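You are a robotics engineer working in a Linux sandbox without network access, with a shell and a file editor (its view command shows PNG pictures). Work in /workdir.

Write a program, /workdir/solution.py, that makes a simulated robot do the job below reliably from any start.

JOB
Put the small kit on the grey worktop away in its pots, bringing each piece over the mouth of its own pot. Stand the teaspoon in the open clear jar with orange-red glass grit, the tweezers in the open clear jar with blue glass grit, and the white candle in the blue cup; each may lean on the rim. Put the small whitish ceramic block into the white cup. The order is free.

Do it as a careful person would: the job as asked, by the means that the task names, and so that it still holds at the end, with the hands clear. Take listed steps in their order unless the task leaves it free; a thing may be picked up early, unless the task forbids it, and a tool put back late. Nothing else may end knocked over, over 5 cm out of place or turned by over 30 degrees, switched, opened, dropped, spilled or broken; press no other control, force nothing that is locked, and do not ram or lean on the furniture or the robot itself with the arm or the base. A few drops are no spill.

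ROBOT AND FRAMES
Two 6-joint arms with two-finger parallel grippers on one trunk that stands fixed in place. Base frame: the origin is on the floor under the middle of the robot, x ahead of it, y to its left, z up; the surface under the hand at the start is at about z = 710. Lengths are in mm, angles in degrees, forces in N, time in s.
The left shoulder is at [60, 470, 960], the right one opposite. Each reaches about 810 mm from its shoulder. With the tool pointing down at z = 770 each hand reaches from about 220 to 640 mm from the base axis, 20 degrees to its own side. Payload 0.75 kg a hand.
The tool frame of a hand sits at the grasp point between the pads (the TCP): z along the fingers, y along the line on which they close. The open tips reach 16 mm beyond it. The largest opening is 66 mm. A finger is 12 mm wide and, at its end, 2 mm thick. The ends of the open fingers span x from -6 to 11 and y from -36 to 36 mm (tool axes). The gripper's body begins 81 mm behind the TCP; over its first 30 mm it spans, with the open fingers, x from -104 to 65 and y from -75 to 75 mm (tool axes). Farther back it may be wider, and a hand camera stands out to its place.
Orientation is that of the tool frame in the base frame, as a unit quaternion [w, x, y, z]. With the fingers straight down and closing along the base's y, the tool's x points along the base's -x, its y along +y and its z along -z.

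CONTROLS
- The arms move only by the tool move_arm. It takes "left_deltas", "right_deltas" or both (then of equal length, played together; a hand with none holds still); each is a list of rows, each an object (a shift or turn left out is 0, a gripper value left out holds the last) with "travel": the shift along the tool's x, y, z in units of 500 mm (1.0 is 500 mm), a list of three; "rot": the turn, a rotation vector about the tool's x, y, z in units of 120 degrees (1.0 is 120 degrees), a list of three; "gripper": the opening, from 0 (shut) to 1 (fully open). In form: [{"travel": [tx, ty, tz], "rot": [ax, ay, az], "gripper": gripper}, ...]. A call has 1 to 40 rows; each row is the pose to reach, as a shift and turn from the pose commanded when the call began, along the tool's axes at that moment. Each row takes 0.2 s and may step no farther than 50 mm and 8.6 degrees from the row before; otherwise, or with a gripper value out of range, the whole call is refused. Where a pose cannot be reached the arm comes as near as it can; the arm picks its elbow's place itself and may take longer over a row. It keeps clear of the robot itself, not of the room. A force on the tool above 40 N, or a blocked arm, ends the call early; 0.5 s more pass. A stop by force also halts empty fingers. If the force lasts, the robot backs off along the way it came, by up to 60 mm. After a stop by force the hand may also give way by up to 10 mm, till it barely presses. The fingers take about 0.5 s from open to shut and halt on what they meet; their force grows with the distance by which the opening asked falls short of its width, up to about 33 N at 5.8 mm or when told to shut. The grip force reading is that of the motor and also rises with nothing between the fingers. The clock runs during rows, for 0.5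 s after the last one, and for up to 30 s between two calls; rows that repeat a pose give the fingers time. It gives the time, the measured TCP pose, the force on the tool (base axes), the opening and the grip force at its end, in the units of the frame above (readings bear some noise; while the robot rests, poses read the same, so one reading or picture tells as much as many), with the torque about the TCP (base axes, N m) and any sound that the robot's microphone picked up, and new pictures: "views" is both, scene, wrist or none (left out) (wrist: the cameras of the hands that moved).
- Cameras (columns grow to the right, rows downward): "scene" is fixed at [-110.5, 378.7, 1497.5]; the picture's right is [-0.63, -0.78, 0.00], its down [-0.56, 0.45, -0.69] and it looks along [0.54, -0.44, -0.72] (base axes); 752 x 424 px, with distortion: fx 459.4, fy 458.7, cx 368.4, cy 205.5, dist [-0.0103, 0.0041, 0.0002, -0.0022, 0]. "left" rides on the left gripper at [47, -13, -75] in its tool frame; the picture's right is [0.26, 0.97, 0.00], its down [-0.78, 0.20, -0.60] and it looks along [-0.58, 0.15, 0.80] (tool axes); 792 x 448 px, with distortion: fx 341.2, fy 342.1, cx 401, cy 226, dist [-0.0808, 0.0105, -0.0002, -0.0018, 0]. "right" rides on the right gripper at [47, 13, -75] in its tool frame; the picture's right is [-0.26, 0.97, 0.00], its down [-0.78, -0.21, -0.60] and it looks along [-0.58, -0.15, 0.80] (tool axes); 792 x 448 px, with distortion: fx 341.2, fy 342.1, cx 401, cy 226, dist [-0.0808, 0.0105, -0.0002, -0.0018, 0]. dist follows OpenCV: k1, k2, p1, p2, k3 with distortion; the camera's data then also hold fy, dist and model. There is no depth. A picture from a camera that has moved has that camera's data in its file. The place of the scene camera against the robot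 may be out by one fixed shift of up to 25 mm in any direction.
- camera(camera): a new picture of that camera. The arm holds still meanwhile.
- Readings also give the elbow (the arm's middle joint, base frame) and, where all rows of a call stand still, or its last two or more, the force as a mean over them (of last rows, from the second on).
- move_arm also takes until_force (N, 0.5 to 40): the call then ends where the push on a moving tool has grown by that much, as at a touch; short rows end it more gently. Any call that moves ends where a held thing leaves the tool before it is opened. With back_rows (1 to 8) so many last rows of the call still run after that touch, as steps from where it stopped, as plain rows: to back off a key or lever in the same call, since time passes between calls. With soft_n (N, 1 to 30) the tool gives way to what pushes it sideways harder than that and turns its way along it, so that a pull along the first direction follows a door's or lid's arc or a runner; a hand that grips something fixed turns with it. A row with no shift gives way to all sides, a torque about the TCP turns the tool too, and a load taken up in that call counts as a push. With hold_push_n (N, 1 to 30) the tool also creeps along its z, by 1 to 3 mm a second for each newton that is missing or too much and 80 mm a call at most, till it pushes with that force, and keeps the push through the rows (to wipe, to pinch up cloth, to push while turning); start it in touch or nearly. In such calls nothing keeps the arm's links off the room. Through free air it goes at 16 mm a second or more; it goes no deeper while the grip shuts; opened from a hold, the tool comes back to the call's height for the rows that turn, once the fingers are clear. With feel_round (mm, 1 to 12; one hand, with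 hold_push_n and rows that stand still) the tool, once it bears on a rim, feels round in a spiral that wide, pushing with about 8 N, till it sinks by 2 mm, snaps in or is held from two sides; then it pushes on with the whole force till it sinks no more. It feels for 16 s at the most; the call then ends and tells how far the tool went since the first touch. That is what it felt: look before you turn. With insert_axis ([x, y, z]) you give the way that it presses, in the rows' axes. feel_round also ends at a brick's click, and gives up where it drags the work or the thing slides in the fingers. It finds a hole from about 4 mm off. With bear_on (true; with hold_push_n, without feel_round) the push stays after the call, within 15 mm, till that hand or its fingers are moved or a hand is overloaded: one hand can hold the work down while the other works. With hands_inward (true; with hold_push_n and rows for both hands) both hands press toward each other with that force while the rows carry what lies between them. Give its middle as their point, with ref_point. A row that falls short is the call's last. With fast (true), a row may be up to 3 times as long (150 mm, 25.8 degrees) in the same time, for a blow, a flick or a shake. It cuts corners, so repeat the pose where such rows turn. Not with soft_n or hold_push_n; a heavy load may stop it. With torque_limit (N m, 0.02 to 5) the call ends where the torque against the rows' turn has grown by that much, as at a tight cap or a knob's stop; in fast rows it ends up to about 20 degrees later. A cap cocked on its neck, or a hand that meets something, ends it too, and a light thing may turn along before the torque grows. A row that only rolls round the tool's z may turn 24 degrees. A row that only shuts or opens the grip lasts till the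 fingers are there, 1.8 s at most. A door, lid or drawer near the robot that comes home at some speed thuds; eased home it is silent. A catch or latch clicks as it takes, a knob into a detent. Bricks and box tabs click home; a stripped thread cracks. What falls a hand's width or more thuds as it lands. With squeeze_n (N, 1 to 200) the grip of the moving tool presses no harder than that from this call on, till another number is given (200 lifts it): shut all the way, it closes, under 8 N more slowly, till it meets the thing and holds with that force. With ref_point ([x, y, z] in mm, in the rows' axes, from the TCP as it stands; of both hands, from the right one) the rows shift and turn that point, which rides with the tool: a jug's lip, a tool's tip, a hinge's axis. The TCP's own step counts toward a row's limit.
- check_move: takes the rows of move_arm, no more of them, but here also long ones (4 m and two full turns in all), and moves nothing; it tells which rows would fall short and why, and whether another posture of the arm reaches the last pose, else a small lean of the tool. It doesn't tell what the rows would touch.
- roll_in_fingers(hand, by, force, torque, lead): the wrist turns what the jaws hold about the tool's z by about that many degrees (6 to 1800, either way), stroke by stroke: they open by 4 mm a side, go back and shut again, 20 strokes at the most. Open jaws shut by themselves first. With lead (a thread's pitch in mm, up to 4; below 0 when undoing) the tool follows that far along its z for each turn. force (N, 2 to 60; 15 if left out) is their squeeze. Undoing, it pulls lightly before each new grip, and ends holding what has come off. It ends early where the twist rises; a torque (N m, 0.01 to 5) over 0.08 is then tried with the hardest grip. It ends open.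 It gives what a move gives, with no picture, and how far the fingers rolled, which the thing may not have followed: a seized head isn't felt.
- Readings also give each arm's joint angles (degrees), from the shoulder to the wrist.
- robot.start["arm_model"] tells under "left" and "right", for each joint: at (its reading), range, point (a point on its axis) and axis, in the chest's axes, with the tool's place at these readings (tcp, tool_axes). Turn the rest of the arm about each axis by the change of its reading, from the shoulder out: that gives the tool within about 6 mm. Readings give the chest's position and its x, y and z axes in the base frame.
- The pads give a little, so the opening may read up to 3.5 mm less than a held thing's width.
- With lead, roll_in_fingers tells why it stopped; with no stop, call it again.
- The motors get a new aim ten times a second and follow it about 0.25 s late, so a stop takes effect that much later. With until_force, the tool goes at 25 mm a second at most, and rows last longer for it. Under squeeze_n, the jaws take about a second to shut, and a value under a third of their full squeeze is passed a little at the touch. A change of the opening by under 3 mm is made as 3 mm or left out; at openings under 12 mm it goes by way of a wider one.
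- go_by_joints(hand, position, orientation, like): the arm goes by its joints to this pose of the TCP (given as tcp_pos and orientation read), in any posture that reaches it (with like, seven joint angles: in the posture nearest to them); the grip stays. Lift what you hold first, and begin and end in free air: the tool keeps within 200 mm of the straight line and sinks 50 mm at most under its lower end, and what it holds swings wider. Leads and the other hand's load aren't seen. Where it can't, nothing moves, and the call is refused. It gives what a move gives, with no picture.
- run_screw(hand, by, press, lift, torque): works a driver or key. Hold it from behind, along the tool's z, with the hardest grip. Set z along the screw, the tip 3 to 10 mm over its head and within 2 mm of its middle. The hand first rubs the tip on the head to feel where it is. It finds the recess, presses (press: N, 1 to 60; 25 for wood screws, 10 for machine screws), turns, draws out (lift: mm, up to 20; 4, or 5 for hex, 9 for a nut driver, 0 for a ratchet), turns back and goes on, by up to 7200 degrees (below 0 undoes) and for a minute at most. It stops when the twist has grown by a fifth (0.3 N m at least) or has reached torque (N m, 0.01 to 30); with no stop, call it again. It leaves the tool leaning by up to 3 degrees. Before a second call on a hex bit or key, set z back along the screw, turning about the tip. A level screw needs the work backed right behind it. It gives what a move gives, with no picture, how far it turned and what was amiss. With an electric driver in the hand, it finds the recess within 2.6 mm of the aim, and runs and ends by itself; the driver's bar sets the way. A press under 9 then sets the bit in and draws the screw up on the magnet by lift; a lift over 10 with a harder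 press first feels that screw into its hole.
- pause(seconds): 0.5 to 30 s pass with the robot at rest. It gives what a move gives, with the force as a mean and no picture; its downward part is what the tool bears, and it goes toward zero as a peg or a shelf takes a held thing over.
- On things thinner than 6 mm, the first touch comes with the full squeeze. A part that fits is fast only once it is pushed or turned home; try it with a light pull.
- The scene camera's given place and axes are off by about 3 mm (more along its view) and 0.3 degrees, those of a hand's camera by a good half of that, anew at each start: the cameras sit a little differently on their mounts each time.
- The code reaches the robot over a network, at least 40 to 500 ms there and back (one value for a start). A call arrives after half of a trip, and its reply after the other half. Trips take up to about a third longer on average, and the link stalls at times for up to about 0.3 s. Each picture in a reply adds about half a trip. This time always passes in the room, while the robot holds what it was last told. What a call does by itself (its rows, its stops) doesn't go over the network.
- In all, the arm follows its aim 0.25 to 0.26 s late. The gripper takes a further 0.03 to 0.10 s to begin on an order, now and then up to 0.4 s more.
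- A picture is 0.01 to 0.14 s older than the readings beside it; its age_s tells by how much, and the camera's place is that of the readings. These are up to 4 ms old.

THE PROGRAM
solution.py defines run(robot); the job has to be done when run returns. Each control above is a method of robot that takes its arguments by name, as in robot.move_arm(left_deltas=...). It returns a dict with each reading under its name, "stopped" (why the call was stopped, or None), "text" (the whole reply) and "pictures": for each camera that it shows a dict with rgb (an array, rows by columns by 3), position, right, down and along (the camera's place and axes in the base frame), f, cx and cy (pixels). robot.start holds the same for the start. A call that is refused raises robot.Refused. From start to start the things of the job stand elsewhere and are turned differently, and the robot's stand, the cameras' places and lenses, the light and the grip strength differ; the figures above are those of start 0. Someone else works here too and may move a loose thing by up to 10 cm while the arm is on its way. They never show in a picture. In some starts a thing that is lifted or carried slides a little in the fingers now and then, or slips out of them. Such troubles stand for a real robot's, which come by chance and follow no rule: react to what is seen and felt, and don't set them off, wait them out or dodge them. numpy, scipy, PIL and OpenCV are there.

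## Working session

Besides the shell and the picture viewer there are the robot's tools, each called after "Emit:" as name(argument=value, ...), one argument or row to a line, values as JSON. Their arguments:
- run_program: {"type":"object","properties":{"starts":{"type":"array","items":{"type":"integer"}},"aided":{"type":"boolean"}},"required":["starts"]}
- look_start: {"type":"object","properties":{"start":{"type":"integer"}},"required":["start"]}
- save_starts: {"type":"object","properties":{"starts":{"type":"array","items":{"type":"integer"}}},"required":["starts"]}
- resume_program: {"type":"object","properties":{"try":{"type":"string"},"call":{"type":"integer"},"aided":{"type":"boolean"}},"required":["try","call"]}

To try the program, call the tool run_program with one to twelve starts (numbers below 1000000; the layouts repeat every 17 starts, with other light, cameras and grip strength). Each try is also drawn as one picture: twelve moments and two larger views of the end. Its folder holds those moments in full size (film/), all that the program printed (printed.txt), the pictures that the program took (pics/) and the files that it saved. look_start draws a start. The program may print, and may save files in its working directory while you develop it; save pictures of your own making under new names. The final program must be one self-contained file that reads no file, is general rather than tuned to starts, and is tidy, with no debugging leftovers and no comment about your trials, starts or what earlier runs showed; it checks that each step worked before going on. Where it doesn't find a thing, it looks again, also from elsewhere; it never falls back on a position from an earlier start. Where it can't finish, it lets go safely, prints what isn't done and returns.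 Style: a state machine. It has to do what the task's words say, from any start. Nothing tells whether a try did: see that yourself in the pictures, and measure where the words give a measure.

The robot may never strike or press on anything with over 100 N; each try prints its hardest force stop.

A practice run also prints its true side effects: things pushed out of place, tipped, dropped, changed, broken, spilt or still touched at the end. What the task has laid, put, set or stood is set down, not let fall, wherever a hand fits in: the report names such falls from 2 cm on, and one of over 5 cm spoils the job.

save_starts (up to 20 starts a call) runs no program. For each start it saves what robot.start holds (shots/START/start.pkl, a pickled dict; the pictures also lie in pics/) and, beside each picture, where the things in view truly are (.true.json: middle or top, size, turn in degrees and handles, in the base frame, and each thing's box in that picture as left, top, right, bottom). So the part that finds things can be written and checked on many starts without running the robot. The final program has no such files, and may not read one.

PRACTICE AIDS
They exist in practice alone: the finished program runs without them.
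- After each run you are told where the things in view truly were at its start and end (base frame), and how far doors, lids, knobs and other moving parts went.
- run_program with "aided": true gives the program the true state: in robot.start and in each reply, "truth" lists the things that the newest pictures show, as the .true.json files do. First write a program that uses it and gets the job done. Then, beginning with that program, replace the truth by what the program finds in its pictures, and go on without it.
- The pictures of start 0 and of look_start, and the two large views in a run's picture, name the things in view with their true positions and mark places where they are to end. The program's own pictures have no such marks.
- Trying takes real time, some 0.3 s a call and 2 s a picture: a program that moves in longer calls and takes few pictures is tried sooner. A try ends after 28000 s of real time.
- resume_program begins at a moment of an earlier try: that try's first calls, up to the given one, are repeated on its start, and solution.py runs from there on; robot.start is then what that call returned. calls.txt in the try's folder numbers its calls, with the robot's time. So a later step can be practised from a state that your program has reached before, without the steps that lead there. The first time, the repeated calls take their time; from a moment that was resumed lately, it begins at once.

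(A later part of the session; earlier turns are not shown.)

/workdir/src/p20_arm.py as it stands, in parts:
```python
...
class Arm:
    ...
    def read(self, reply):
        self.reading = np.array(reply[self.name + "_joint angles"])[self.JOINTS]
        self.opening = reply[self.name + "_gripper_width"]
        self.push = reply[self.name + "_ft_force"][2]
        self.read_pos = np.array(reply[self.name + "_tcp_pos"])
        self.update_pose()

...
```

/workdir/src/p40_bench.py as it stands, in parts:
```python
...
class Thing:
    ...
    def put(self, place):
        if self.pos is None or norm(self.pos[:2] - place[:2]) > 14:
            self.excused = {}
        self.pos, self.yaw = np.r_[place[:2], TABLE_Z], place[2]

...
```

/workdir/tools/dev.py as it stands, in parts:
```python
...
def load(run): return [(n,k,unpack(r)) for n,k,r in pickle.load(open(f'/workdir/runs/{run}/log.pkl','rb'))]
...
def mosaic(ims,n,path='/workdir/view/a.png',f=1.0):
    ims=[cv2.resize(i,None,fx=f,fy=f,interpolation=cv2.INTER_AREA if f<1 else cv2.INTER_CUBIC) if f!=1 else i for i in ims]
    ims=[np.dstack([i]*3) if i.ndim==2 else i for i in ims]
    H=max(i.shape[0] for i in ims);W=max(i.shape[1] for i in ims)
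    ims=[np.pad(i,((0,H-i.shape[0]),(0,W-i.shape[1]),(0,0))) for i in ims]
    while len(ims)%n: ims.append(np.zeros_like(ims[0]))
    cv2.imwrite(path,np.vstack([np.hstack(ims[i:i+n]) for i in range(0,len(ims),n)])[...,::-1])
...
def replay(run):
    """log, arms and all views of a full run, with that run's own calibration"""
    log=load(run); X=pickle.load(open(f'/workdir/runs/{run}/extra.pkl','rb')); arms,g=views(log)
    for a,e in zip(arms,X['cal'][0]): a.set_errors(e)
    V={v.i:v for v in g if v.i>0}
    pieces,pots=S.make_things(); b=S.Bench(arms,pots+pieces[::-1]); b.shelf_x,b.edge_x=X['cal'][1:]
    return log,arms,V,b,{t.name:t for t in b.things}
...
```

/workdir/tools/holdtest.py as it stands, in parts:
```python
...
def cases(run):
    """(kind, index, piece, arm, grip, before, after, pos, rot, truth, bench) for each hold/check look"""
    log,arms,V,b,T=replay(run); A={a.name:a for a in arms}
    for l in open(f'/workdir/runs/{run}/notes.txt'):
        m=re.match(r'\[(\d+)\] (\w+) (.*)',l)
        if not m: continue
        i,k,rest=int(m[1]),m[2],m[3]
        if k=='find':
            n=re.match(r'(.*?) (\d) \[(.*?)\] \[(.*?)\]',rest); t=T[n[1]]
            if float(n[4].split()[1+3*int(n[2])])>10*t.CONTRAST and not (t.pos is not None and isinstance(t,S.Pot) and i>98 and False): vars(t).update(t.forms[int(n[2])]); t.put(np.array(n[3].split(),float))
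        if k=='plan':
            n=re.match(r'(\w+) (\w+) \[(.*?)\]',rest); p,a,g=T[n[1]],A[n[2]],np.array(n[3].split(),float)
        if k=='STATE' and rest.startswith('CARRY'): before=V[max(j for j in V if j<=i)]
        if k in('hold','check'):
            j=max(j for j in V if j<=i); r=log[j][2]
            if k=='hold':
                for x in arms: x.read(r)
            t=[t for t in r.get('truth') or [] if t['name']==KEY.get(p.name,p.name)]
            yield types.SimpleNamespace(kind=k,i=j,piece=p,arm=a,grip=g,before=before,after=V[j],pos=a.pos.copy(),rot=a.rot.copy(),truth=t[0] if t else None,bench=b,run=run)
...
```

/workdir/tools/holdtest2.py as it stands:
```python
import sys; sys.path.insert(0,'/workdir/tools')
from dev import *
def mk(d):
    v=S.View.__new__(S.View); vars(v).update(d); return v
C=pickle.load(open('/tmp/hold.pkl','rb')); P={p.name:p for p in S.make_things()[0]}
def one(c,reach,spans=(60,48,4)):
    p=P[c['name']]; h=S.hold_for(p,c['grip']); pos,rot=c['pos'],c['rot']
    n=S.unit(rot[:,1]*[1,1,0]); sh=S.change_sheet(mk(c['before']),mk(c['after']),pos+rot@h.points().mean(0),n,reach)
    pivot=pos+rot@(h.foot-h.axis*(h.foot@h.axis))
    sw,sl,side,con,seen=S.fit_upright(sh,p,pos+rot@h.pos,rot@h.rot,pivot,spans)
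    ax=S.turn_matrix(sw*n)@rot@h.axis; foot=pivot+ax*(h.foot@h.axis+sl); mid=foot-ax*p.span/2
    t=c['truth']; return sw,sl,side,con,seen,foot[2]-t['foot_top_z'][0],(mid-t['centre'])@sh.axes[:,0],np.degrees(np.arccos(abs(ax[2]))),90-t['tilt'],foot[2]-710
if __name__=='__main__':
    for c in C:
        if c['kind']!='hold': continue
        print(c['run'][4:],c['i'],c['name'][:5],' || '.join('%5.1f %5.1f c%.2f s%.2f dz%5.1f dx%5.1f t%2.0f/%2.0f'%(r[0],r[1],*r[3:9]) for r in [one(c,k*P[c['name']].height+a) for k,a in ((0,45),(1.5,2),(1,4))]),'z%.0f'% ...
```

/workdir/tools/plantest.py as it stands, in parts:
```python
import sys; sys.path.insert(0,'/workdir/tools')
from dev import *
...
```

Emit:
run_program(
  starts=[4,5,9],
  aided=true,
)

```text
start 4: the program ran to its end; ended at 616 s after 379 calls; force stops 0; side effects: none; picture: runs/012_start4/film.png
truly, at the start (base frame, mm): teaspoon middle [324.0, 70.0, 717.0], turned 97.0 degrees; jar use orange top [450.0, -16.0, 714.0], turned -101.0 degrees; tweezers middle [281.0, 240.0, 711.0], turned 178.0 degrees; jar use blue top [422.0, 110.0, 714.0], turned 125.0 degrees; spare candle middle [303.0, 330.0, 719.0], turned -90.0 degrees; cup top [442.0, 296.0, 714.0], turned -2.0 degrees; tall kiln post middle [299.0, -102.0, 735.0], turned 63.0 degrees; mixing cup middle [447.0, -270.0, 738.0], turned 7.0 degrees; frit jar middle [450.0, -16.0, 767.0], turned -101.0 degrees; frit jar middle [422.0, 110.0, 767.0], turned 125.0 degrees; frit stock jar middle [649.0, 310.0, 1065.0], turned -84.0 degrees; mixing cup middle [442.0, 296.0, 738.0], turned -2.0 degrees; jar lid middle [651.0, 318.0, 968.0], turned -98.0 degrees; jar lid middle [650.0, 239.0, 968.0], turned -109.0 degrees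; frit stock jar middle [654.0, 229.0, 1065.0], turned -82.0 degrees; jar lid middle [649.0, 310.0, 1117.0], turned -84.0 degrees
truly, at the end (base frame, mm): teaspoon middle [463.0, -17.0, 784.0], turned 174.0 degrees; jar use orange top [450.0, -16.0, 714.0], turned -101.0 degrees; tweezers middle [412.0, 100.0, 791.0], turned 32.0 degrees; jar use blue top [422.0, 110.0, 714.0], turned 126.0 degrees; spare candle middle [437.0, 296.0, 781.0], turned 101.0 degrees; tall kiln post middle [453.0, -272.0, 739.0], turned 30.0 degrees; mixing cup middle [449.0, -270.0, 738.0], turned 7.0 degrees; powder stock jar middle [654.0, -333.0, 1137.0], turned -108.0 degrees; jar lid middle [643.0, -293.0, 1012.0], turned -86.0 degrees; frit stock jar middle [649.0, 310.0, 1065.0], turned -84.0 degrees; jar lid middle [651.0, 397.0, 1117.0], turned -89.0 degrees; powder stock jar middle [651.0, -259.0, 1137.0], turned -105.0 degrees; powder stock jar middle [654.0, -413.0, 1137.0], turned -111.0 degrees; frit stock jar middle [651.0, 397.0, 1065.0], turned -89.0 degrees; frit stock jar middle [650.0, 324.0, 1213.0], turned -88.0 degrees; jar lid middle [651.0, -407.0, 1012.0], turned -92.0 degrees
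truly, parts that move: tweezers arm turns from 0 (shut) to 4 (open) degrees: -0 at the start, -0 to -0 on the way, -0 at the end

start 5: the program ran to its end; ended at 591 s after 348 calls; force stops 0; side effects: none; picture: runs/012_start5/film.png
truly, at the start (base frame, mm): teaspoon middle [391.0, -104.0, 717.0], turned 82.0 degrees; jar use orange top [486.0, -57.0, 714.0], turned -42.0 degrees; tweezers middle [319.0, 44.0, 711.0], turned -177.0 degrees; jar use blue top [483.0, 55.0, 714.0], turned -110.0 degrees; spare candle middle [303.0, 280.0, 719.0], turned -90.0 degrees; cup top [457.0, 164.0, 714.0], turned 155.0 degrees; tall kiln post middle [337.0, -379.0, 735.0], turned -45.0 degrees; mixing cup middle [432.0, -305.0, 738.0], turned -7.0 degrees; frit stock jar middle [643.0, 104.0, 1065.0], turned -104.0 degrees; frit jar middle [483.0, 55.0, 767.0], turned -110.0 degrees; frit stock jar middle [654.0, 179.0, 1065.0], turned -82.0 degrees; mixing cup middle [457.0, 164.0, 738.0], turned 155.0 degrees; tweezers arm middle [306.0, 44.0, 715.0], turned to -0.0 degrees (shut 0.0, open 4.0); jar lid middle [654.0, 109.0, 968.0], turned -94.0 degrees; jar lid middle [650.0, 189.0, 968.0], turned -109.0 degrees; jar lid middle [648.0, -197.0, 1012.0], turned -96.0 degrees
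truly, at the end (base frame, mm): teaspoon middle [483.0, -47.0, 783.0], turned -83.0 degrees; jar use orange top [486.0, -57.0, 714.0], turned -42.0 degrees; tweezers middle [499.0, 52.0, 792.0], turned 169.0 degrees; jar use blue top [483.0, 55.0, 714.0], turned -110.0 degrees; spare candle middle [454.0, 168.0, 781.0], turned 97.0 degrees; cup top [457.0, 164.0, 714.0], turned 155.0 degrees; tall kiln post middle [436.0, -305.0, 739.0], turned -48.0 degrees; mixing cup middle [435.0, -304.0, 738.0], turned -7.0 degrees; powder stock jar middle [651.0, -309.0, 1137.0], turned -105.0 degrees; jar lid middle [643.0, -343.0, 1012.0], turned -86.0 degrees; powder stock jar middle [654.0, -383.0, 1137.0], turned -108.0 degrees; frit stock jar middle [651.0, 347.0, 1065.0], turned -89.0 degrees; jar lid middle [644.0, -271.0, 1012.0], turned -89.0 degrees; jar lid middle [651.0, -309.0, 1189.0], turned -105.0 degrees; frit stock jar middle [650.0, 361.0, 1213.0], turned -103.0 degrees; frit stock jar middle [649.0, 260.0, 1065.0], turned -84.0 degrees
truly, parts that move: tweezers arm turns from 0 (shut) to 4 (open) degrees: -0 at the start, -0 to -0 on the way, -0 at the end

start 9: the program ran to its end; ended at 1163 s after 682 calls; force stops 0; side effects: none; picture: runs/012_start9/film.png
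truly, at the start (base frame, mm): teaspoon middle [262.0, -55.0, 717.0], turned -98.0 degrees; jar use orange top [448.0, -32.0, 714.0], turned -114.0 degrees; tweezers middle [298.0, 212.0, 711.0], turned 120.0 degrees; jar use blue top [412.0, 121.0, 714.0], turned -2.0 degrees; spare candle middle [303.0, 330.0, 719.0], turned -90.0 degrees; cup top [448.0, 351.0, 714.0], turned -63.0 degrees; tall kiln post middle [358.0, -333.0, 735.0], turned -25.0 degrees; mixing cup middle [384.0, -189.0, 738.0], turned -49.0 degrees; jar lid middle [650.0, 239.0, 968.0], turned -109.0 degrees; frit stock jar middle [654.0, 229.0, 1065.0], turned -82.0 degrees; frit stock jar middle [649.0, 310.0, 1065.0], turned -84.0 degrees; frit stock jar middle [643.0, 154.0, 1065.0], turned -104.0 degrees; jar lid middle [651.0, 318.0, 968.0], turned -98.0 degrees; jar lid middle [654.0, 159.0, 968.0], turned -94.0 degrees; frit stock jar middle [650.0, 239.0, 916.0], turned -109.0 degrees; jar lid middle [654.0, 229.0, 1117.0], turned -82.0 degrees
truly, at the end (base frame, mm): teaspoon middle [457.0, -35.0, 785.0], turned 164.0 degrees; jar use orange top [448.0, -32.0, 714.0], turned -114.0 degrees; tweezers middle [415.0, 134.0, 792.0], turned -97.0 degrees; jar use blue top [412.0, 121.0, 714.0], turned -2.0 degrees; spare candle middle [445.0, 350.0, 781.0], turned 144.0 degrees; tall kiln post middle [387.0, -190.0, 739.0], turned 18.0 degrees; mixing cup middle [384.0, -188.0, 738.0], turned -49.0 degrees; jar lid middle [651.0, 397.0, 1117.0], turned -89.0 degrees; frit stock jar middle [651.0, 397.0, 1065.0], turned -89.0 degrees; frit stock jar middle [650.0, 324.0, 1213.0], turned -88.0 degrees; frit stock jar middle [650.0, 411.0, 1213.0], turned -103.0 degrees; jar lid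 middle [654.0, 229.0, 1117.0], turned -82.0 degrees; jar lid middle [644.0, -221.0, 1012.0], turned -89.0 degrees; jar lid middle [651.0, 318.0, 968.0], turned -98.0 degrees; frit stock jar middle [654.0, 229.0, 1065.0], turned -82.0 degrees; powder stock jar middle [643.0, -293.0, 960.0], turned -86.0 degrees
truly, parts that move: tweezers arm turns from 0 (shut) to 4 (open) degrees: -0 at the start, -0 to -0 on the way, -0 at the end
lower: the jar with blue grit is not where it was
lower: the jar with blue grit is not where it was
lower: the jar with blue grit is not where it was
approach: the blue cup is not where it was
Not confirmed: the block was not seen in the white cup.
```

View /workdir/runs/012_start9/film.png

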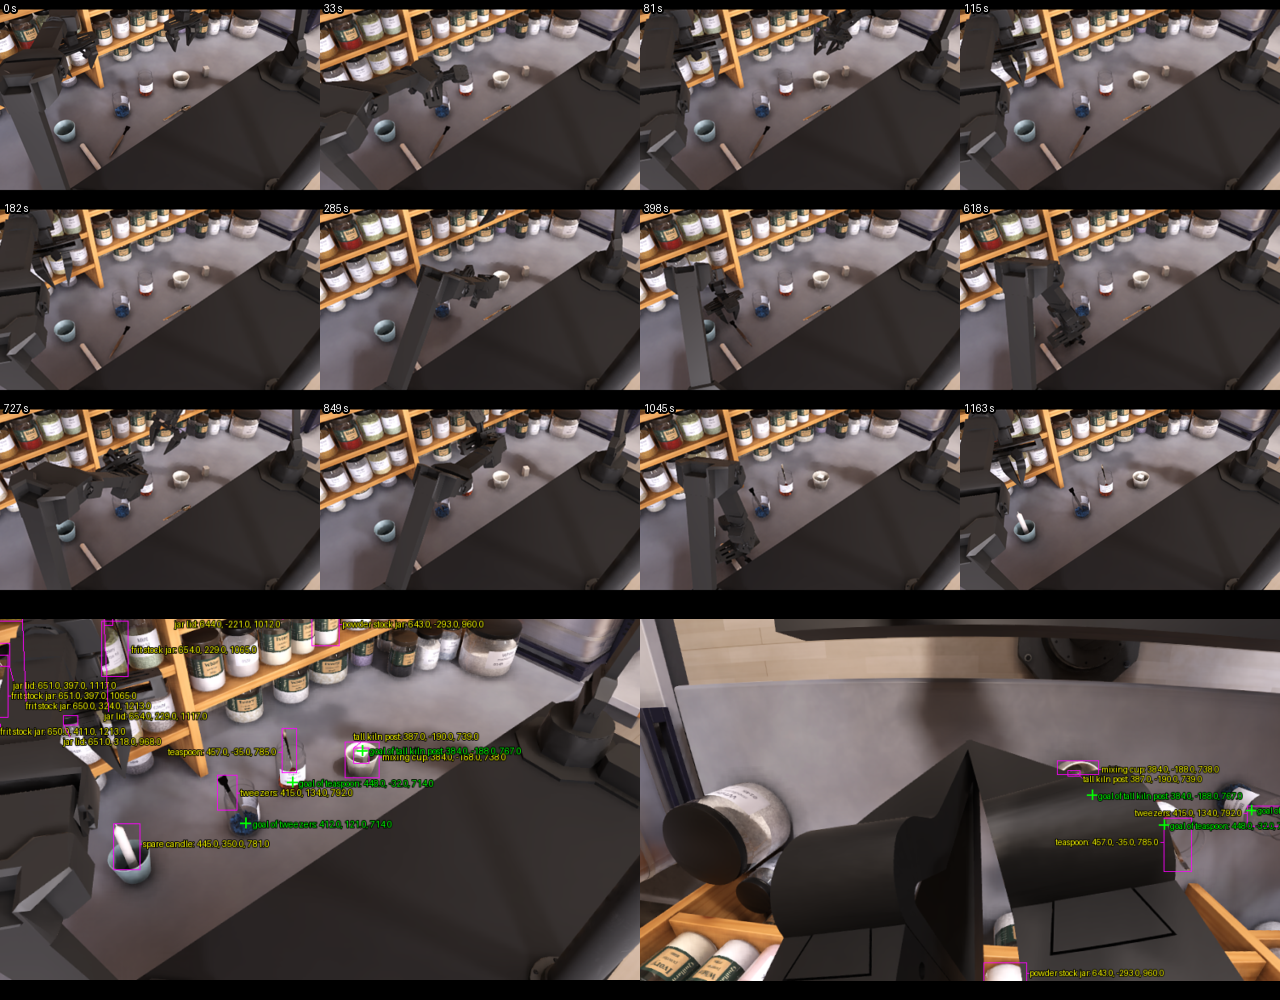

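```bash
cd /workdir && cp -r src /tmp/src_bak4; cat > tools/n.sh <<'E'
#!/bin/bash
# condensed notes of a run
grep -v "touch\|STATE \(GRASP\|RELEASE\|CHOOSE\|APPROACH\|WATCH\|LOWER\|CARRY\|CHECK\)\| at \|route\|find \(jar\|blue\|white\)" /workdir/runs/$1/notes.txt | awk '!(/recheck/ && !/DOUBT/ && !/watch/)' | tr -s ' ' | cut -c1-150
E
chmod +x tools/n.sh; tools/n.sh 012_start9
```

```text
[0] STATE SURVEY 
[98] find candle 0 [313.3 328.8 360.2] [0.5 9.3 5.1]
[98] find block 0 [ 369.5 -331.1 66.4] [2.5 9.1 6.2]
[98] find teaspoon 0 [273.7 -56.2 262.6] [0.7 8.6 5.6]
[98] find tweezers 0 [306.2 211.3 120.8] [0.5 7.9 6.2]
[98] plan tweezers left [ 0. 42. 0. 0. 0. 30. 1.4] 19.96 True
[112] shut 7.30 [-2. 0.3 -1.4] [-4.9 6.9 10.4]
[114] STATE LAY tweezers
[127] plan tweezers left [ 0. 150. 15. 0. 1. 33. 4.] 16.82 False
[142] shut 16.50 [ 1.3 0.1 -1.7] [15.4 -5.6 9.1]
[144] placing 22.69 [ 68. 33.4 80.5 -73.1 91. -64.9]
[148] recheck jar with blue grit watch [ 0.7 -1.4 0. ] 0.42 1.00 0.20 
[152] recheck jar with blue grit watch [ 0.7 -1.4 0. ] 0.41 1.00 0.20 
[152] upright [-3. 24. -0.8] 0.53 0.95
[152] hold 16.50 [ -1.1 0.1 140.7] TRUE [411.0, 119.0, 928.0] yaw -93.0 tilt 90 z [848.0, 1007.0]
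[156] recheck jar with blue grit watch [ 0.7 -1.2 0. ] 0.41 1.00 0.22 
[156] upright [ 0.1 -8.3 -0. ] 0.52 0.70
[156] hold 16.50 [ -0.1 -0.4 141.4] TRUE [416.0, 121.0, 952.0] yaw 13.0 tilt 93 z [873.0, 1032.0]
[158] recheck jar with blue grit watch [ 0.9 -1.4 0. ] 0.41 1.00 0.20 
[160] recheck jar with blue grit watch [ 0.8 -1.5 0. ] 0.36 1.00 0.32 DOUBT
[160] lost jar with blue grit
[160] TROUBLE the jar with blue grit is not where it was
[160] STATE RECOVER tweezers
[161] STATE LAY tweezers
[177] STATE SEARCH tweezers
[209] find candle 0 [312.8 329.2 360.5] [0.8 9.4 5.3]
[209] find block 0 [ 369.4 -331.4 69. ] [2.2 9.2 5.9]
[209] find teaspoon 0 [273.4 -56.4 262.2] [0.8 8.6 6.6]
[209] find tweezers 0 [385.4 245.1 180.3] [0.5 8.4 5.8]
[209] plan tweezers left [ 0. 150. 15. 0. 1. 33. 4.] 16.73 False
[224] shut 16.50 [ 1.3 -1.1 -1.8] [-1.1 -0.1 7.4]
[226] placing 22.71 [ 68. 33.5 80.3 -73.1 91.1 -65. ]
[230] recheck jar with blue grit watch [0.7 0.2 0. ] 0.41 1.00 0.24 
[234] recheck jar with blue grit watch [ 0.9 -0.9 0. ] 0.39 1.00 0.24 
[234] upright [-3.9 -3. 1.4] 0.58 0.70
[234] hold 16.50 [ -1. -0.9 141. ] TRUE [411.0, 119.0, 929.0] yaw -102.0 tilt 89 z [849.0, 1008.0]
[239] recheck jar with blue grit watch [ 0.9 -0.9 0. ] 0.39 1.00 0.24 
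[239] upright [ 1.2 -3.5 0.8] 0.56 0.69
[239] hold 16.50 [ -1. 0.2 140.3] TRUE [416.0, 123.0, 929.0] yaw 23.0 tilt 94 z [849.0, 1008.0]
[241] recheck jar with blue grit watch [ 0.6 -0.3 0. ] 0.41 1.00 0.25 
[243] recheck jar with blue grit watch [ 0. -0.1 0. ] 0.24 1.00 0.42 DOUBT
[243] lost jar with blue grit
[243] TROUBLE the jar with blue grit is not where it was
[243] STATE RECOVER tweezers
[244] STATE LAY tweezers
[260] STATE SEARCH tweezers
[292] find candle 0 [312.8 329.2 360.2] [0.8 9.4 5.3]
[292] find block 0 [ 369.4 -330.9 67.7] [2.2 9.2 5.9]
[292] find teaspoon 0 [273.5 -56.2 262.6] [0.7 8.6 6.6]
[292] find tweezers 0 [388.7 243.6 180.5] [0.5 8.4 5.6]
[292] plan tweezers left [ 0. 150. 15. 0. 1. 33. 4.] 16.80 False
[307] shut 16.50 [ 1.7 0.4 -1.9] [-5.2 2. 3. ]
[309] placing 22.70 [ 68. 33.5 80.3 -73.1 91.1 -65. ]
[313] recheck jar with blue grit watch [0.7 0. 0. ] 0.41 1.00 0.25 
[319] recheck jar with blue grit watch [0.7 0.2 0. ] 0.40 1.00 0.23 
[319] upright [-3.3 -4.2 1.4] 0.56 0.69
[319] hold 16.50 [ -1.2 -0.5 141.1] TRUE [412.0, 120.0, 929.0] yaw -67.0 tilt 90 z [849.0, 1009.0]
[324] recheck jar with blue grit watch [0.7 0.2 0. ] 0.40 1.00 0.25 
[324] upright [ 0.6 25.9 -0.1] 0.53 0.96
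[324] hold 16.50 [ -2.1 1.4 139.9] TRUE [415.0, 125.0, 927.0] yaw 23.0 tilt 93 z [847.0, 1006.0]
[326] recheck jar with blue grit watch [0.7 0.2 0. ] 0.39 1.00 0.29 DOUBT
[326] upright [ 1.2 -50.3 1.4] 0.57 0.46
[326] hold 16.50 [ -1.5 -0. 141.1] TRUE [415.0, 123.0, 954.0] yaw 18.0 tilt 93 z [875.0, 1034.0]
[330] recheck jar with blue grit watch [0.7 0.3 0. ] 0.42 1.00 0.29 DOUBT
[330] upright [-0. -1.4 1.6] 0.59 0.56
[330] hold 16.50 [ 1.1 -0.3 142.1] TRUE [417.0, 122.0, 905.0] yaw 13.0 tilt 93 z [825.0, 984.0]
[332] recheck jar with blue grit watch [ 0.9 -1. 0. ] 0.43 1.00 0.24 
[334] recheck jar with blue grit watch [ 0.7 -1.1 0. ] 0.22 1.00 0.50 DOUBT
[334] lost jar with blue grit
[334] TROUBLE the jar with blue grit is not where it was
[334] STATE RECOVER tweezers
[335] STATE LAY tweezers
[350] STATE SEARCH tweezers
[382] find candle 0 [313.1 329.2 360.1] [0.7 9.3 5.3]
[382] find block 0 [ 369.5 -330.8 63.3] [2.1 9.2 5.9]
[382] find teaspoon 0 [273.7 -56.1 262.5] [0.7 8.6 6.6]
[382] find tweezers 0 [393.8 242.4 -1.5] [0.8 8.5 5.7]
[382] plan tweezers left [ 0. 150. 15. 0. 1. 33. 4.] 18.84 False
[396] shut 16.50 [ 0.7 -1.3 -1. ] [ 3.1 -1.3 7.7]
[398] placing 22.86 [ 63.2 11.1 117.4 -101.5 52.1 -52.6]
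[401] recheck jar with blue grit watch [-0.9 0.5 0. ] 0.38 0.96 0.39 DOUBT
[409] recheck jar with blue grit watch [ 0.2 -0.9 0. ] 0.36 0.92 0.43 DOUBT
[409] upright [ 1.7 4.4 -2.2] 0.56 0.79
[409] hold 16.50 [ 0.1 1.4 142.2] TRUE [413.0, 120.0, 934.0] yaw -92.0 tilt 90 z [855.0, 1014.0]
[411] recheck jar with blue grit watch [-0.9 0. 0. ] 0.38 0.95 0.41 DOUBT
[413] recheck jar with blue grit watch [ 0.3 -0.7 0. ] 0.38 0.92 0.42 DOUBT
[425] down [ 0.9 -1.1 -8.8] TRUE [414.0, 117.0, 794.0] yaw -94.0 tilt 90 z [714.0, 873.0]
[432] upright [-2.6 -2. -4.1] 0.47 1.00
[432] check TRUE [415.0, 134.0, 792.0] yaw -97.0 tilt 90 z [712.0, 871.0]
[432] plan teaspoon left [ 0. 125. 25. 0. 0. 28. 0.] 16.00 False
[448] shut 7.90 [-4.2 -2. -1.7] [ 0.7 -3.9 5.6]
[450] placing 16.03 [ 67.4 43.6 59.1 -68.2 64.4 92.7]
[454] recheck jar with orange-red grit watch [ 3. -1.2 0. ] 0.90 1.00 0.00 
[458] recheck jar with orange-red grit watch [ 2.8 -1.5 0. ] 0.89 1.00 0.01 
[458] upright [ 1.4 -4. -0.5] 0.65 0.72
[458] hold 7.90 [ -1.3 -0.3 141.6] TRUE [445.0, -31.0, 927.0] yaw 61.0 tilt 90 z [857.0, 996.0]
[460] recheck jar with orange-red grit watch [ 2.7 -1.5 0. ] 0.88 1.00 0.03 
[462] recheck jar with orange-red grit watch [1.2 0. 0. ] 0.69 1.00 0.29 DOUBT
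[474] down [ -0.2 -0.3 -10.1] TRUE [445.0, -32.0, 786.0] yaw 94.0 tilt 90 z [716.0, 856.0]
[482] upright [-18.6 11.7 -11.1] 0.40 1.00
[482] check TRUE [458.0, -35.0, 786.0] yaw 163.0 tilt 77 z [716.0, 856.0]
[482] plan block right [ 1. 48. 0. 0. 0. 46. 0.] 24.05 False
[493] shut 25.30 [3. 0.9 0.6] [-11.2 -4.5 5. ]
[494] placing 24.32 [40. 25.9 96.8 0. 57.3 20. ]
[498] recheck white cup watch [0.8 0.4 0. ] 0.74 1.00 0.01 
[500] recheck white cup watch [1. 0.6 0. ] 0.67 1.00 -0.03 
[502] recheck white cup watch [ 0.7 -0.4 0. ] 0.59 1.00 0.07 
[504] recheck white cup watch [ 1. -0.3 0. ] 0.49 0.77 0.15 
[513] down [ 1.5 -0. -1.5] TRUE [387.0, -190.0, 739.0] yaw 18.0 tilt 0 z [714.0, 764.0]
[520] upright [ 0. -5.5 -3.7] -0.00 1.00
[520] check TRUE [387.0, -190.0, 739.0] yaw 18.0 tilt 0 z [714.0, 764.0]
[520] STATE SEARCH block
[550] find candle 0 [312.9 329. 360. ] [0.7 9.4 5.3]
[550] lost block
[550] plan candle left [ 0. 75. 25. 12. 1. 38. 2.1] 15.58 False
[555] recheck blue cup candle [-4.6 -5. 0. ] 0.14 0.76 0.57 DOUBT
[555] TROUBLE the blue cup is not where it was
[555] STATE RECOVER candle
[557] STATE SEARCH candle
[589] find candle 0 [314.5 329.2 0.3] [0.6 9.2 5.4]
[589] lost block
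[589] plan candle left [ 0. 75. 25. 12. 1. 38. 2.1] 16.39 False
[594] recheck blue cup candle [-5.5 -4.8 0. ] 0.19 0.74 0.52 DOUBT
[608] shut 16.10 [ 1.9 -1.7 -1.9] [ 1.6 -2.8 3.8]
[609] placing 21.12 [ 40.7 17.9 135.5 -104.7 54.8 -28.5]
[613] recheck blue cup watch [-2.2 4.3 0. ] 0.73 1.00 -0.10 
[616] recheck blue cup watch [-0.7 0.7 0. ] 0.75 1.00 -0.04 
[616] upright [ 1.5 -8.2 -3.4] 0.14 0.77
[616] hold 16.10 [ 0.5 -0.6 83.9] TRUE [446.0, 351.0, 873.0] yaw 114.0 tilt 1 z [806.0, 940.0]
[618] placing 20.74 [ 44.5 28.6 113.2 -70.7 73.3 -40.1]
[621] recheck blue cup watch [-0.5 1.6 0. ] 0.91 1.00 -0.17 
[626] recheck blue cup watch [-0.4 2. 0. ] 0.88 0.71 -0.01 
[626] upright [ 0.3 34.3 -0.1] -0.00 0.02
[626] hold 16.30 [ 0.6 -1.3 84.2] TRUE [445.0, 349.0, 875.0] yaw 144.0 tilt 1 z [807.0, 942.0]
[642] down [ -0.6 -0.5 -13.1] TRUE [444.0, 350.0, 782.0] yaw 144.0 tilt 1 z [715.0, 849.0]
[652] upright [ 1.4 4.3 -1.1] 0.69 1.00
[652] check TRUE [445.0, 350.0, 781.0] yaw 144.0 tilt 0 z [714.0, 848.0]
[652] STATE SEARCH 
[682] lost block
[682] STATE FINISH 
```

```bash
cd /workdir && export OMP_NUM_THREADS=1; cat > /tmp/v.py <<'E'
import sys; sys.path.insert(0,'/workdir/tools')
from dev import *
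log,arms,V,b,T=replay(sys.argv[1]); ims=[]
for i in map(int,sys.argv[2:]):
    v=V[max(j for j in V if j<=i)]; im=v.rgb.copy(); im[v.free==0]=im[v.free==0]//2+np.array([40,0,0],np.uint8); cv2.putText(im,str(v.i),(5,20),0,.7,(255,255,0),2); ims.append(im)
mosaic(ims,2,f=0.85)
E
cp /tmp/v.py tools/see.py; python3 /tmp/v.py 012_start9 313 334 498 520 555 616 621 626
```

```text
(no output)
```

View /workdir/view/a.png

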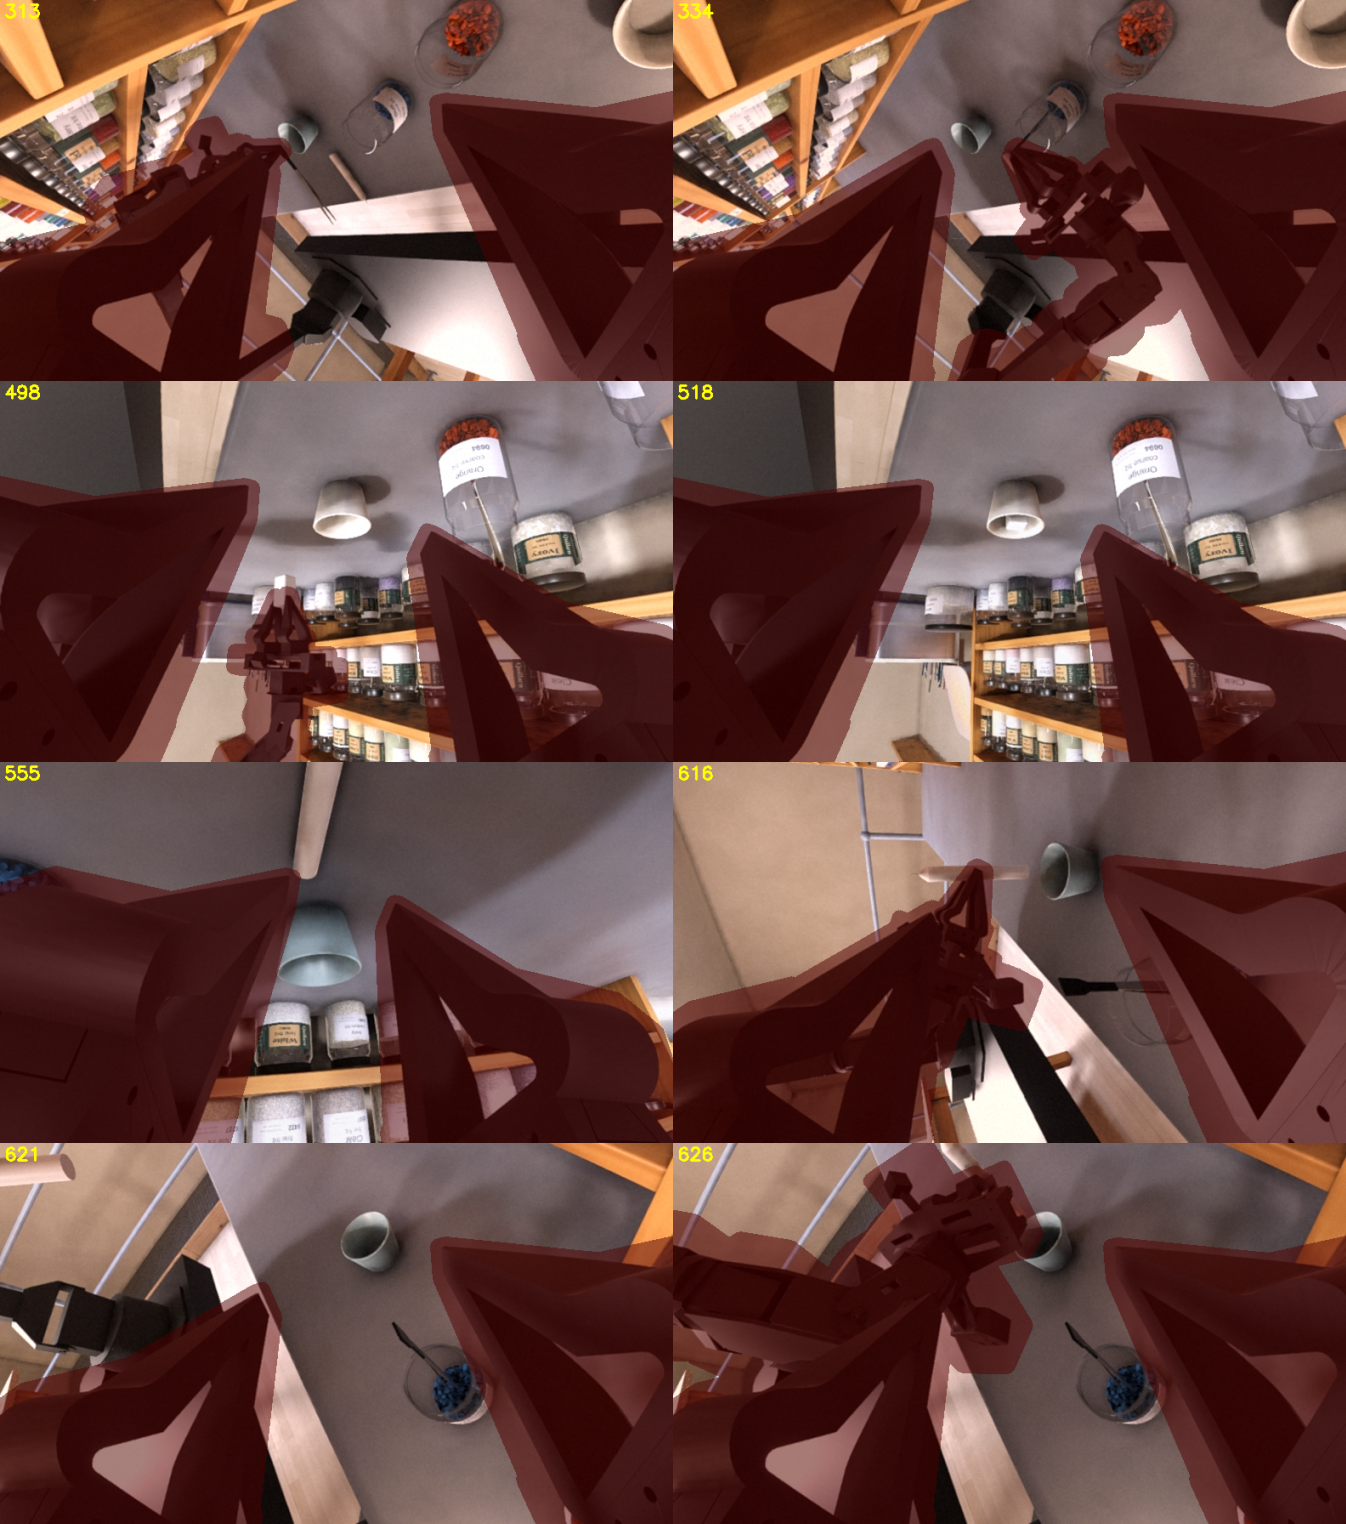

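```bash
cd /workdir && sed -n '/^\[590\]/,/^\[642\]/p' runs/012_start9/notes.txt | grep -v "watch\|STATE" | tr -s ' ' | cut -c1-130; grep "^\[59[0-9]\]\|^\[60[0-8]\]\|^\[4[67][0-9]\] touch\|^\[63[0-9]\] touch\|^\[64[0-2]\] touch" runs/012_start9/notes.txt | tr -s ' ' | cut -c1-130
```

```text
[463] touch -6.00 [0.1 1. 3. ] [-0.3 -3.4 4.5]
[464] touch -4.30 [-0.6 -1.6 5. ] [-7.8 17.3 4.5]
[465] touch -2.60 [-0.9 1.3 0.8] [-0.4 -2.6 3.8]
[466] touch -0.90 [ 0. -0.8 2.3] [-7.5 18.8 5.1]
[467] touch 0.80 [-0.7 0.3 -3.3] [ 1.1 -4.2 4.1]
[468] touch 2.50 [ 0.6 0.1 -1.8] [-8. 18.5 6. ]
[469] touch 4.20 [-1.7 0.5 -7.6] [ 1.6 -4.8 3.4]
[470] touch 5.90 [-0.9 -0.7 -5.9] [-7.4 18.5 5.5]
[471] touch 7.60 [-0.4 -0.3 -6.5] [-6.9 17.7 4.4]
[472] touch 9.30 [ -1.1 0.3 -10.4] [ 0.6 -4.6 4.8]
[473] touch 11.00 [ -0.3 -0.4 -10. ] [-8.6 18.6 5.1]
[594] at 90.00 [-2.5 1.5 -0.2] TRUE [303.0, 330.0, 719.0] yaw -90.0 tilt 90 z [709.0, 729.0]
[594] recheck blue cup candle [-5.5 -4.8 0. ] 0.19 0.74 0.52 DOUBT
[594] recheck candle 90.00 [ 1.3 -0.1 -0.6] 0.89 0.55 -0.08 
[596] at 32 [ 1.8 -1.7 0.2] TRUE [303.0, 330.0, 719.0] yaw -90.0 tilt 90 z [709.0, 729.0]
[596] recheck candle 32 [ 1.3 -0.2 0.5] 0.88 0.72 -0.10 
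[598] at 5 [ 1.2 -1.7 0.4] TRUE [303.0, 330.0, 719.0] yaw -90.0 tilt 90 z [709.0, 729.0]
[598] recheck candle 5 [ 3.9 0.9 -0.5] 0.87 0.86 -0.16 
[598] STATE GRASP candle
[599] touch 1.00 [ 1.3 -1.9 -0.8] [-9.7 3.9 14.3]
[600] touch 2.70 [ 1.5 -1.3 -0.7] [ 0. -5.8 10.6]
[601] touch 4.40 [ 1.5 -2. -1. ] [-15.4 7.8 25.1]
[604] touch 2.50 [ 2. -2.8 -1.7] [ 5.2 -8.1 3.9]
[605] touch 4.20 [ 2. -2.7 -1.5] [ 2.3 -5.3 10.3]
[606] touch 5.90 [ 1.9 -3. -1.6] [-1.8 -2.1 18.5]
[608] shut 16.10 [ 1.9 -1.7 -1.9] [ 1.6 -2.8 3.8]
[631] touch -6.00 [-0.6 1.2 3.5] [ 0.8 -2.1 4.9]
[632] touch -4.30 [ 1.1 -1.2 4.3] [-6.3 7.6 6.6]
[633] touch -2.60 [-0.2 0. 1.3] [ 1.8 -1.5 4.6]
[634] touch -0.90 [-0.8 0.4 -0. ] [ 1.5 -0.8 3.9]
[635] touch 0.80 [ 0.7 -2.1 -1.2] [-7. 6.6 6.3]
[636] touch 2.50 [-1.2 0.5 -3.7] [ 0.7 -2.4 3.7]
[637] touch 4.20 [-0.6 0.1 -5.7] [-6.7 8.3 6.5]
[638] touch 5.90 [-1.9 0.5 -6.3] [ 2.9 -2.3 4.4]
[639] touch 7.60 [ 0.5 -0. -8.4] [-6.9 5.7 6.9]
[640] touch 9.30 [ 0.1 -1.5 -10.1] [-6.3 6.8 7. ]
[641] touch 11.00 [ -0.7 -0.6 -12.8] [-7.8 6.2 6.5]
```

```bash
cd /workdir && export OMP_NUM_THREADS=1; python3 - <<'E'
s=open('/workdir/tools/holdtest.py').read()
a=s.index("            if float(n[4].split()"); b=s.index("\n",a)
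s=s[:a]+"            if int(run[:3])>11 or float(n[4].split()[1+3*int(n[2])])>10*t.CONTRAST: vars(t).update(t.forms[int(n[2])]); t.put(np.array(n[3].split(),float))"+s[b:]
s=s.replace("        if k in('hold','check'):\n            j=max(j for j in V if j<=i); r=log[j][2]\n            if k=='hold':","        if k=='recheck' and 'watch' in rest and j_last!=max(j for j in V if j<=i) and state in('CARRY','LOWER'): k='pot'; j_last=max(j for j in V if j<=i)\n        if k=='STATE': state=rest.split()[0]\n        if k in('hold','check','pot'):\n            j=max(j for j in V if j<=i); r=log[j][2]\n            if k=='hold':")
s=s.replace("A={a.name:a for a in arms}","A={a.name:a for a in arms}; j_last=state=None")
open('/workdir/tools/holdtest.py','w').write(s)
E
cat > tools/mkhold.py <<'E'
import sys; sys.path.insert(0,'/workdir/tools')
from holdtest import *
C=pickle.load(open('/tmp/hold.pkl','rb')); C=[c for c in C if c['run'] not in sys.argv[1:]]
for run in sys.argv[1:]:
    cache={}
    for c in cases(run):
        if c.truth is None and c.kind!='pot' or c.piece.name=='block' and c.kind=='hold': continue
        f=lambda v:cache.setdefault(v.i,{k:getattr(v,k) for k in('rgb','free','pos','rot','focal','centre','dist','i')})
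        C.append(dict(kind=c.kind,i=c.i,name=c.piece.name,grip=c.grip,before=f(c.before),after=f(c.after),pos=c.pos,rot=c.rot,truth=c.truth,run=run,pot=c.piece.pot.pos.copy()))
pickle.dump(C,open('/tmp/hold.pkl','wb')); print(len(C))
E
python3 tools/mkhold.py 012_start4 012_start5 012_start9; sed -i 's/pos+rot@h.points().mean(0),n,reach)/pos+rot@h.points().mean(0),n,p)/' tools/holdtest2.py; for r in 4 5; do tools/n.sh 012_start$r | grep -v "recheck.*watch.*[0-9] $\|placing\|find"; done
```

```text
147
[0] STATE SURVEY 
[98] plan tweezers left [ 0. 150. 10. 0. 0. 33. 5.] 15.97 False
[111] shut 16.40 [ 0.4 -0.9 -1.1] [-7.3 3.9 8.7]
[123] upright [ 2. 3.1 -1.1] 0.57 0.76
[123] hold 16.40 [ 0.7 1.2 140.8] TRUE [425.0, 108.0, 929.0] yaw -5.0 tilt 90 z [849.0, 1009.0]
[139] down [ 2.4 -0.9 -7.1] TRUE [427.0, 108.0, 794.0] yaw 21.0 tilt 90 z [714.0, 873.0]
[147] upright [-5.3 8.7 0.9] 0.58 1.00
[147] check TRUE [412.0, 100.0, 791.0] yaw 32.0 tilt 81 z [712.0, 870.0]
[147] plan teaspoon right [ 0. 110. 16. -10. 1. 28. 6.3] 14.31 True
[166] shut 6.80 [ 2.9 4.1 -0.9] [ -7.6 -13.1 6.6]
[168] STATE LAY teaspoon
[179] plan teaspoon right [ 0. 125. 25. 0. 1. 28. 0.] 17.73 False
[192] shut 8.40 [ 1.2 0.3 -0.3] [-0.2 -0.6 6.4]
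[205] upright [-2. -4. 4.5] 0.49 0.78
[205] hold 8.40 [ 0.9 0.1 143. ] TRUE [454.0, -18.0, 925.0] yaw -43.0 tilt 91 z [855.0, 995.0]
[209] recheck jar with orange-red grit watch [2. 1.2 0. ] 0.66 1.00 0.28 DOUBT
[221] down [ 0.7 -0.7 -9.3] TRUE [452.0, -17.0, 784.0] yaw -33.0 tilt 90 z [714.0, 854.0]
[229] upright [13.1 12.2 2.9] 0.42 1.00
[229] check TRUE [463.0, -17.0, 786.0] yaw 174.0 tilt 79 z [715.0, 856.0]
[229] plan block right [ 1. 48. 0. 0. 0. 46. 0.] 23.91 False
[242] shut 25.10 [-0.9 -1.2 -0.5] [-4.7 -4.4 5.3]
[263] down [ 2.7 0.7 -2. ] TRUE [453.0, -272.0, 739.0] yaw 30.0 tilt 0 z [714.0, 764.0]
[270] upright [ 0. -11.3 -4. ] 0.30 1.00
[270] check TRUE [453.0, -272.0, 739.0] yaw 30.0 tilt 0 z [714.0, 764.0]
[270] plan candle left [ 0. 65. 0. 0. 1. 38. 0.] 23.64 True
[283] shut 16.40 [-0. -1.2 -1.3] [-3.8 0.1 8.8]
[284] STATE LAY candle
[295] plan candle left [ 0. 85. 25. 0. 1. 38. 0.] 21.79 False
[308] shut 16.40 [-0.3 -1.3 -0.1] [ 1.7 -4.3 7.2]
[319] upright [ 7.8 17.6 -4.8] 0.49 0.58
[319] hold 16.40 [-0. -0.6 83. ] TRUE [443.0, 296.0, 869.0] yaw 101.0 tilt 0 z [802.0, 936.0]
[322] upright [-4.3 6.4 -3.7] 0.30 0.62
[322] hold 16.40 [-0.1 -0.5 84.2] TRUE [440.0, 296.0, 887.0] yaw 101.0 tilt 8 z [819.0, 955.0]
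[325] upright [ 0.4 5.2 -3.4] 0.31 0.61
[325] hold 16.40 [-0.9 0.5 82.9] TRUE [442.0, 296.0, 887.0] yaw 101.0 tilt 3 z [819.0, 954.0]
[341] down [ -1.3 0.6 -12.9] TRUE [441.0, 298.0, 797.0] yaw 101.0 tilt 4 z [729.0, 864.0]
[349] upright [ 0.7 -5.3 -4.5] 0.72 1.00
[349] check TRUE [437.0, 296.0, 781.0] yaw 101.0 tilt 0 z [714.0, 848.0]
[349] STATE SEARCH 
[379] STATE FINISH 
[0] STATE SURVEY 
[98] plan tweezers left [ 0. 90. 0. 0. 1. 30. 0.] 22.26 True
[112] shut 9.50 [ 1.2 1.1 -1.6] [1.1 2. 9.5]
[113] STATE LAY tweezers
[124] plan tweezers left [ 0. 150. 15. 0. 1. 33. 4.] 18.78 False
[137] shut 16.70 [ 0.2 -0.9 -0.3] [-7.1 9.3 6.2]
[151] upright [-2.7 6.1 0.7] 0.56 0.81
[151] hold 16.70 [ -0.5 0.9 141. ] TRUE [482.0, 57.0, 931.0] yaw 9.0 tilt 90 z [852.0, 1011.0]
[167] down [ 0.5 -1.8 -8.4] TRUE [483.0, 54.0, 793.0] yaw 81.0 tilt 90 z [714.0, 873.0]
[176] upright [-9.1 2.5 4.7] 0.66 1.00
[176] check TRUE [499.0, 52.0, 792.0] yaw 169.0 tilt 77 z [714.0, 870.0]
[176] plan teaspoon right [ 0. 125. 25. 0. 1. 28. 0.] 17.72 False
[190] shut 8.40 [-1.3 0.7 -1.1] [-2.3 -1.5 8.5]
[202] upright [13.1 2.5 1.7] 0.63 0.77
[202] hold 8.40 [ 0.5 0.4 143.3] TRUE [487.0, -41.0, 924.0] yaw 81.0 tilt 105 z [855.0, 993.0]
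[205] upright [0.9 1.8 1.5] 0.59 0.77
[205] hold 8.40 [ 1.2 -0.3 142.3] TRUE [486.0, -55.0, 922.0] yaw 93.0 tilt 92 z [852.0, 992.0]
[220] down [ 0.4 -0.2 -5.8] TRUE [485.0, -58.0, 784.0] yaw -87.0 tilt 90 z [714.0, 854.0]
[228] upright [11.2 5.2 3.8] 0.55 1.00
[228] check TRUE [481.0, -46.0, 785.0] yaw -72.0 tilt 81 z [714.0, 856.0]
[228] plan block right [ 0. 48. 0. 0. 1. 46. 0.] 23.93 False
[242] shut 25.30 [0.5 2. 1.7] [-4.7 -1.3 -3.1]
[261] down [ 2.7 0.9 -0.3] TRUE [436.0, -305.0, 739.0] yaw -48.0 tilt 0 z [714.0, 764.0]
[268] upright [ 37.8 -2.5 -23.5] 0.28 1.00
[268] check TRUE [436.0, -305.0, 739.0] yaw -48.0 tilt 0 z [714.0, 764.0]
[268] plan candle left [ 0. 75. 25. 12. 1. 38. 2.1] 15.78 False
[285] shut 16.50 [ 1.1 -1.7 -0.9] [ 2.4 -6.8 4.7]
[293] upright [ 0.8 -6.1 -6.1] 0.56 0.76
[293] hold 16.50 [-0.5 -0.8 83.2] TRUE [455.0, 165.0, 871.0] yaw 97.0 tilt 1 z [804.0, 938.0]
[309] down [ -0.8 2.1 -12.6] TRUE [453.0, 168.0, 781.0] yaw 97.0 tilt 1 z [714.0, 848.0]
[318] upright [-1.3 -2.2 -5.7] 0.60 1.00
[318] check TRUE [454.0, 168.0, 781.0] yaw 97.0 tilt 0 z [714.0, 848.0]
[318] STATE SEARCH 
[348] STATE FINISH 
```

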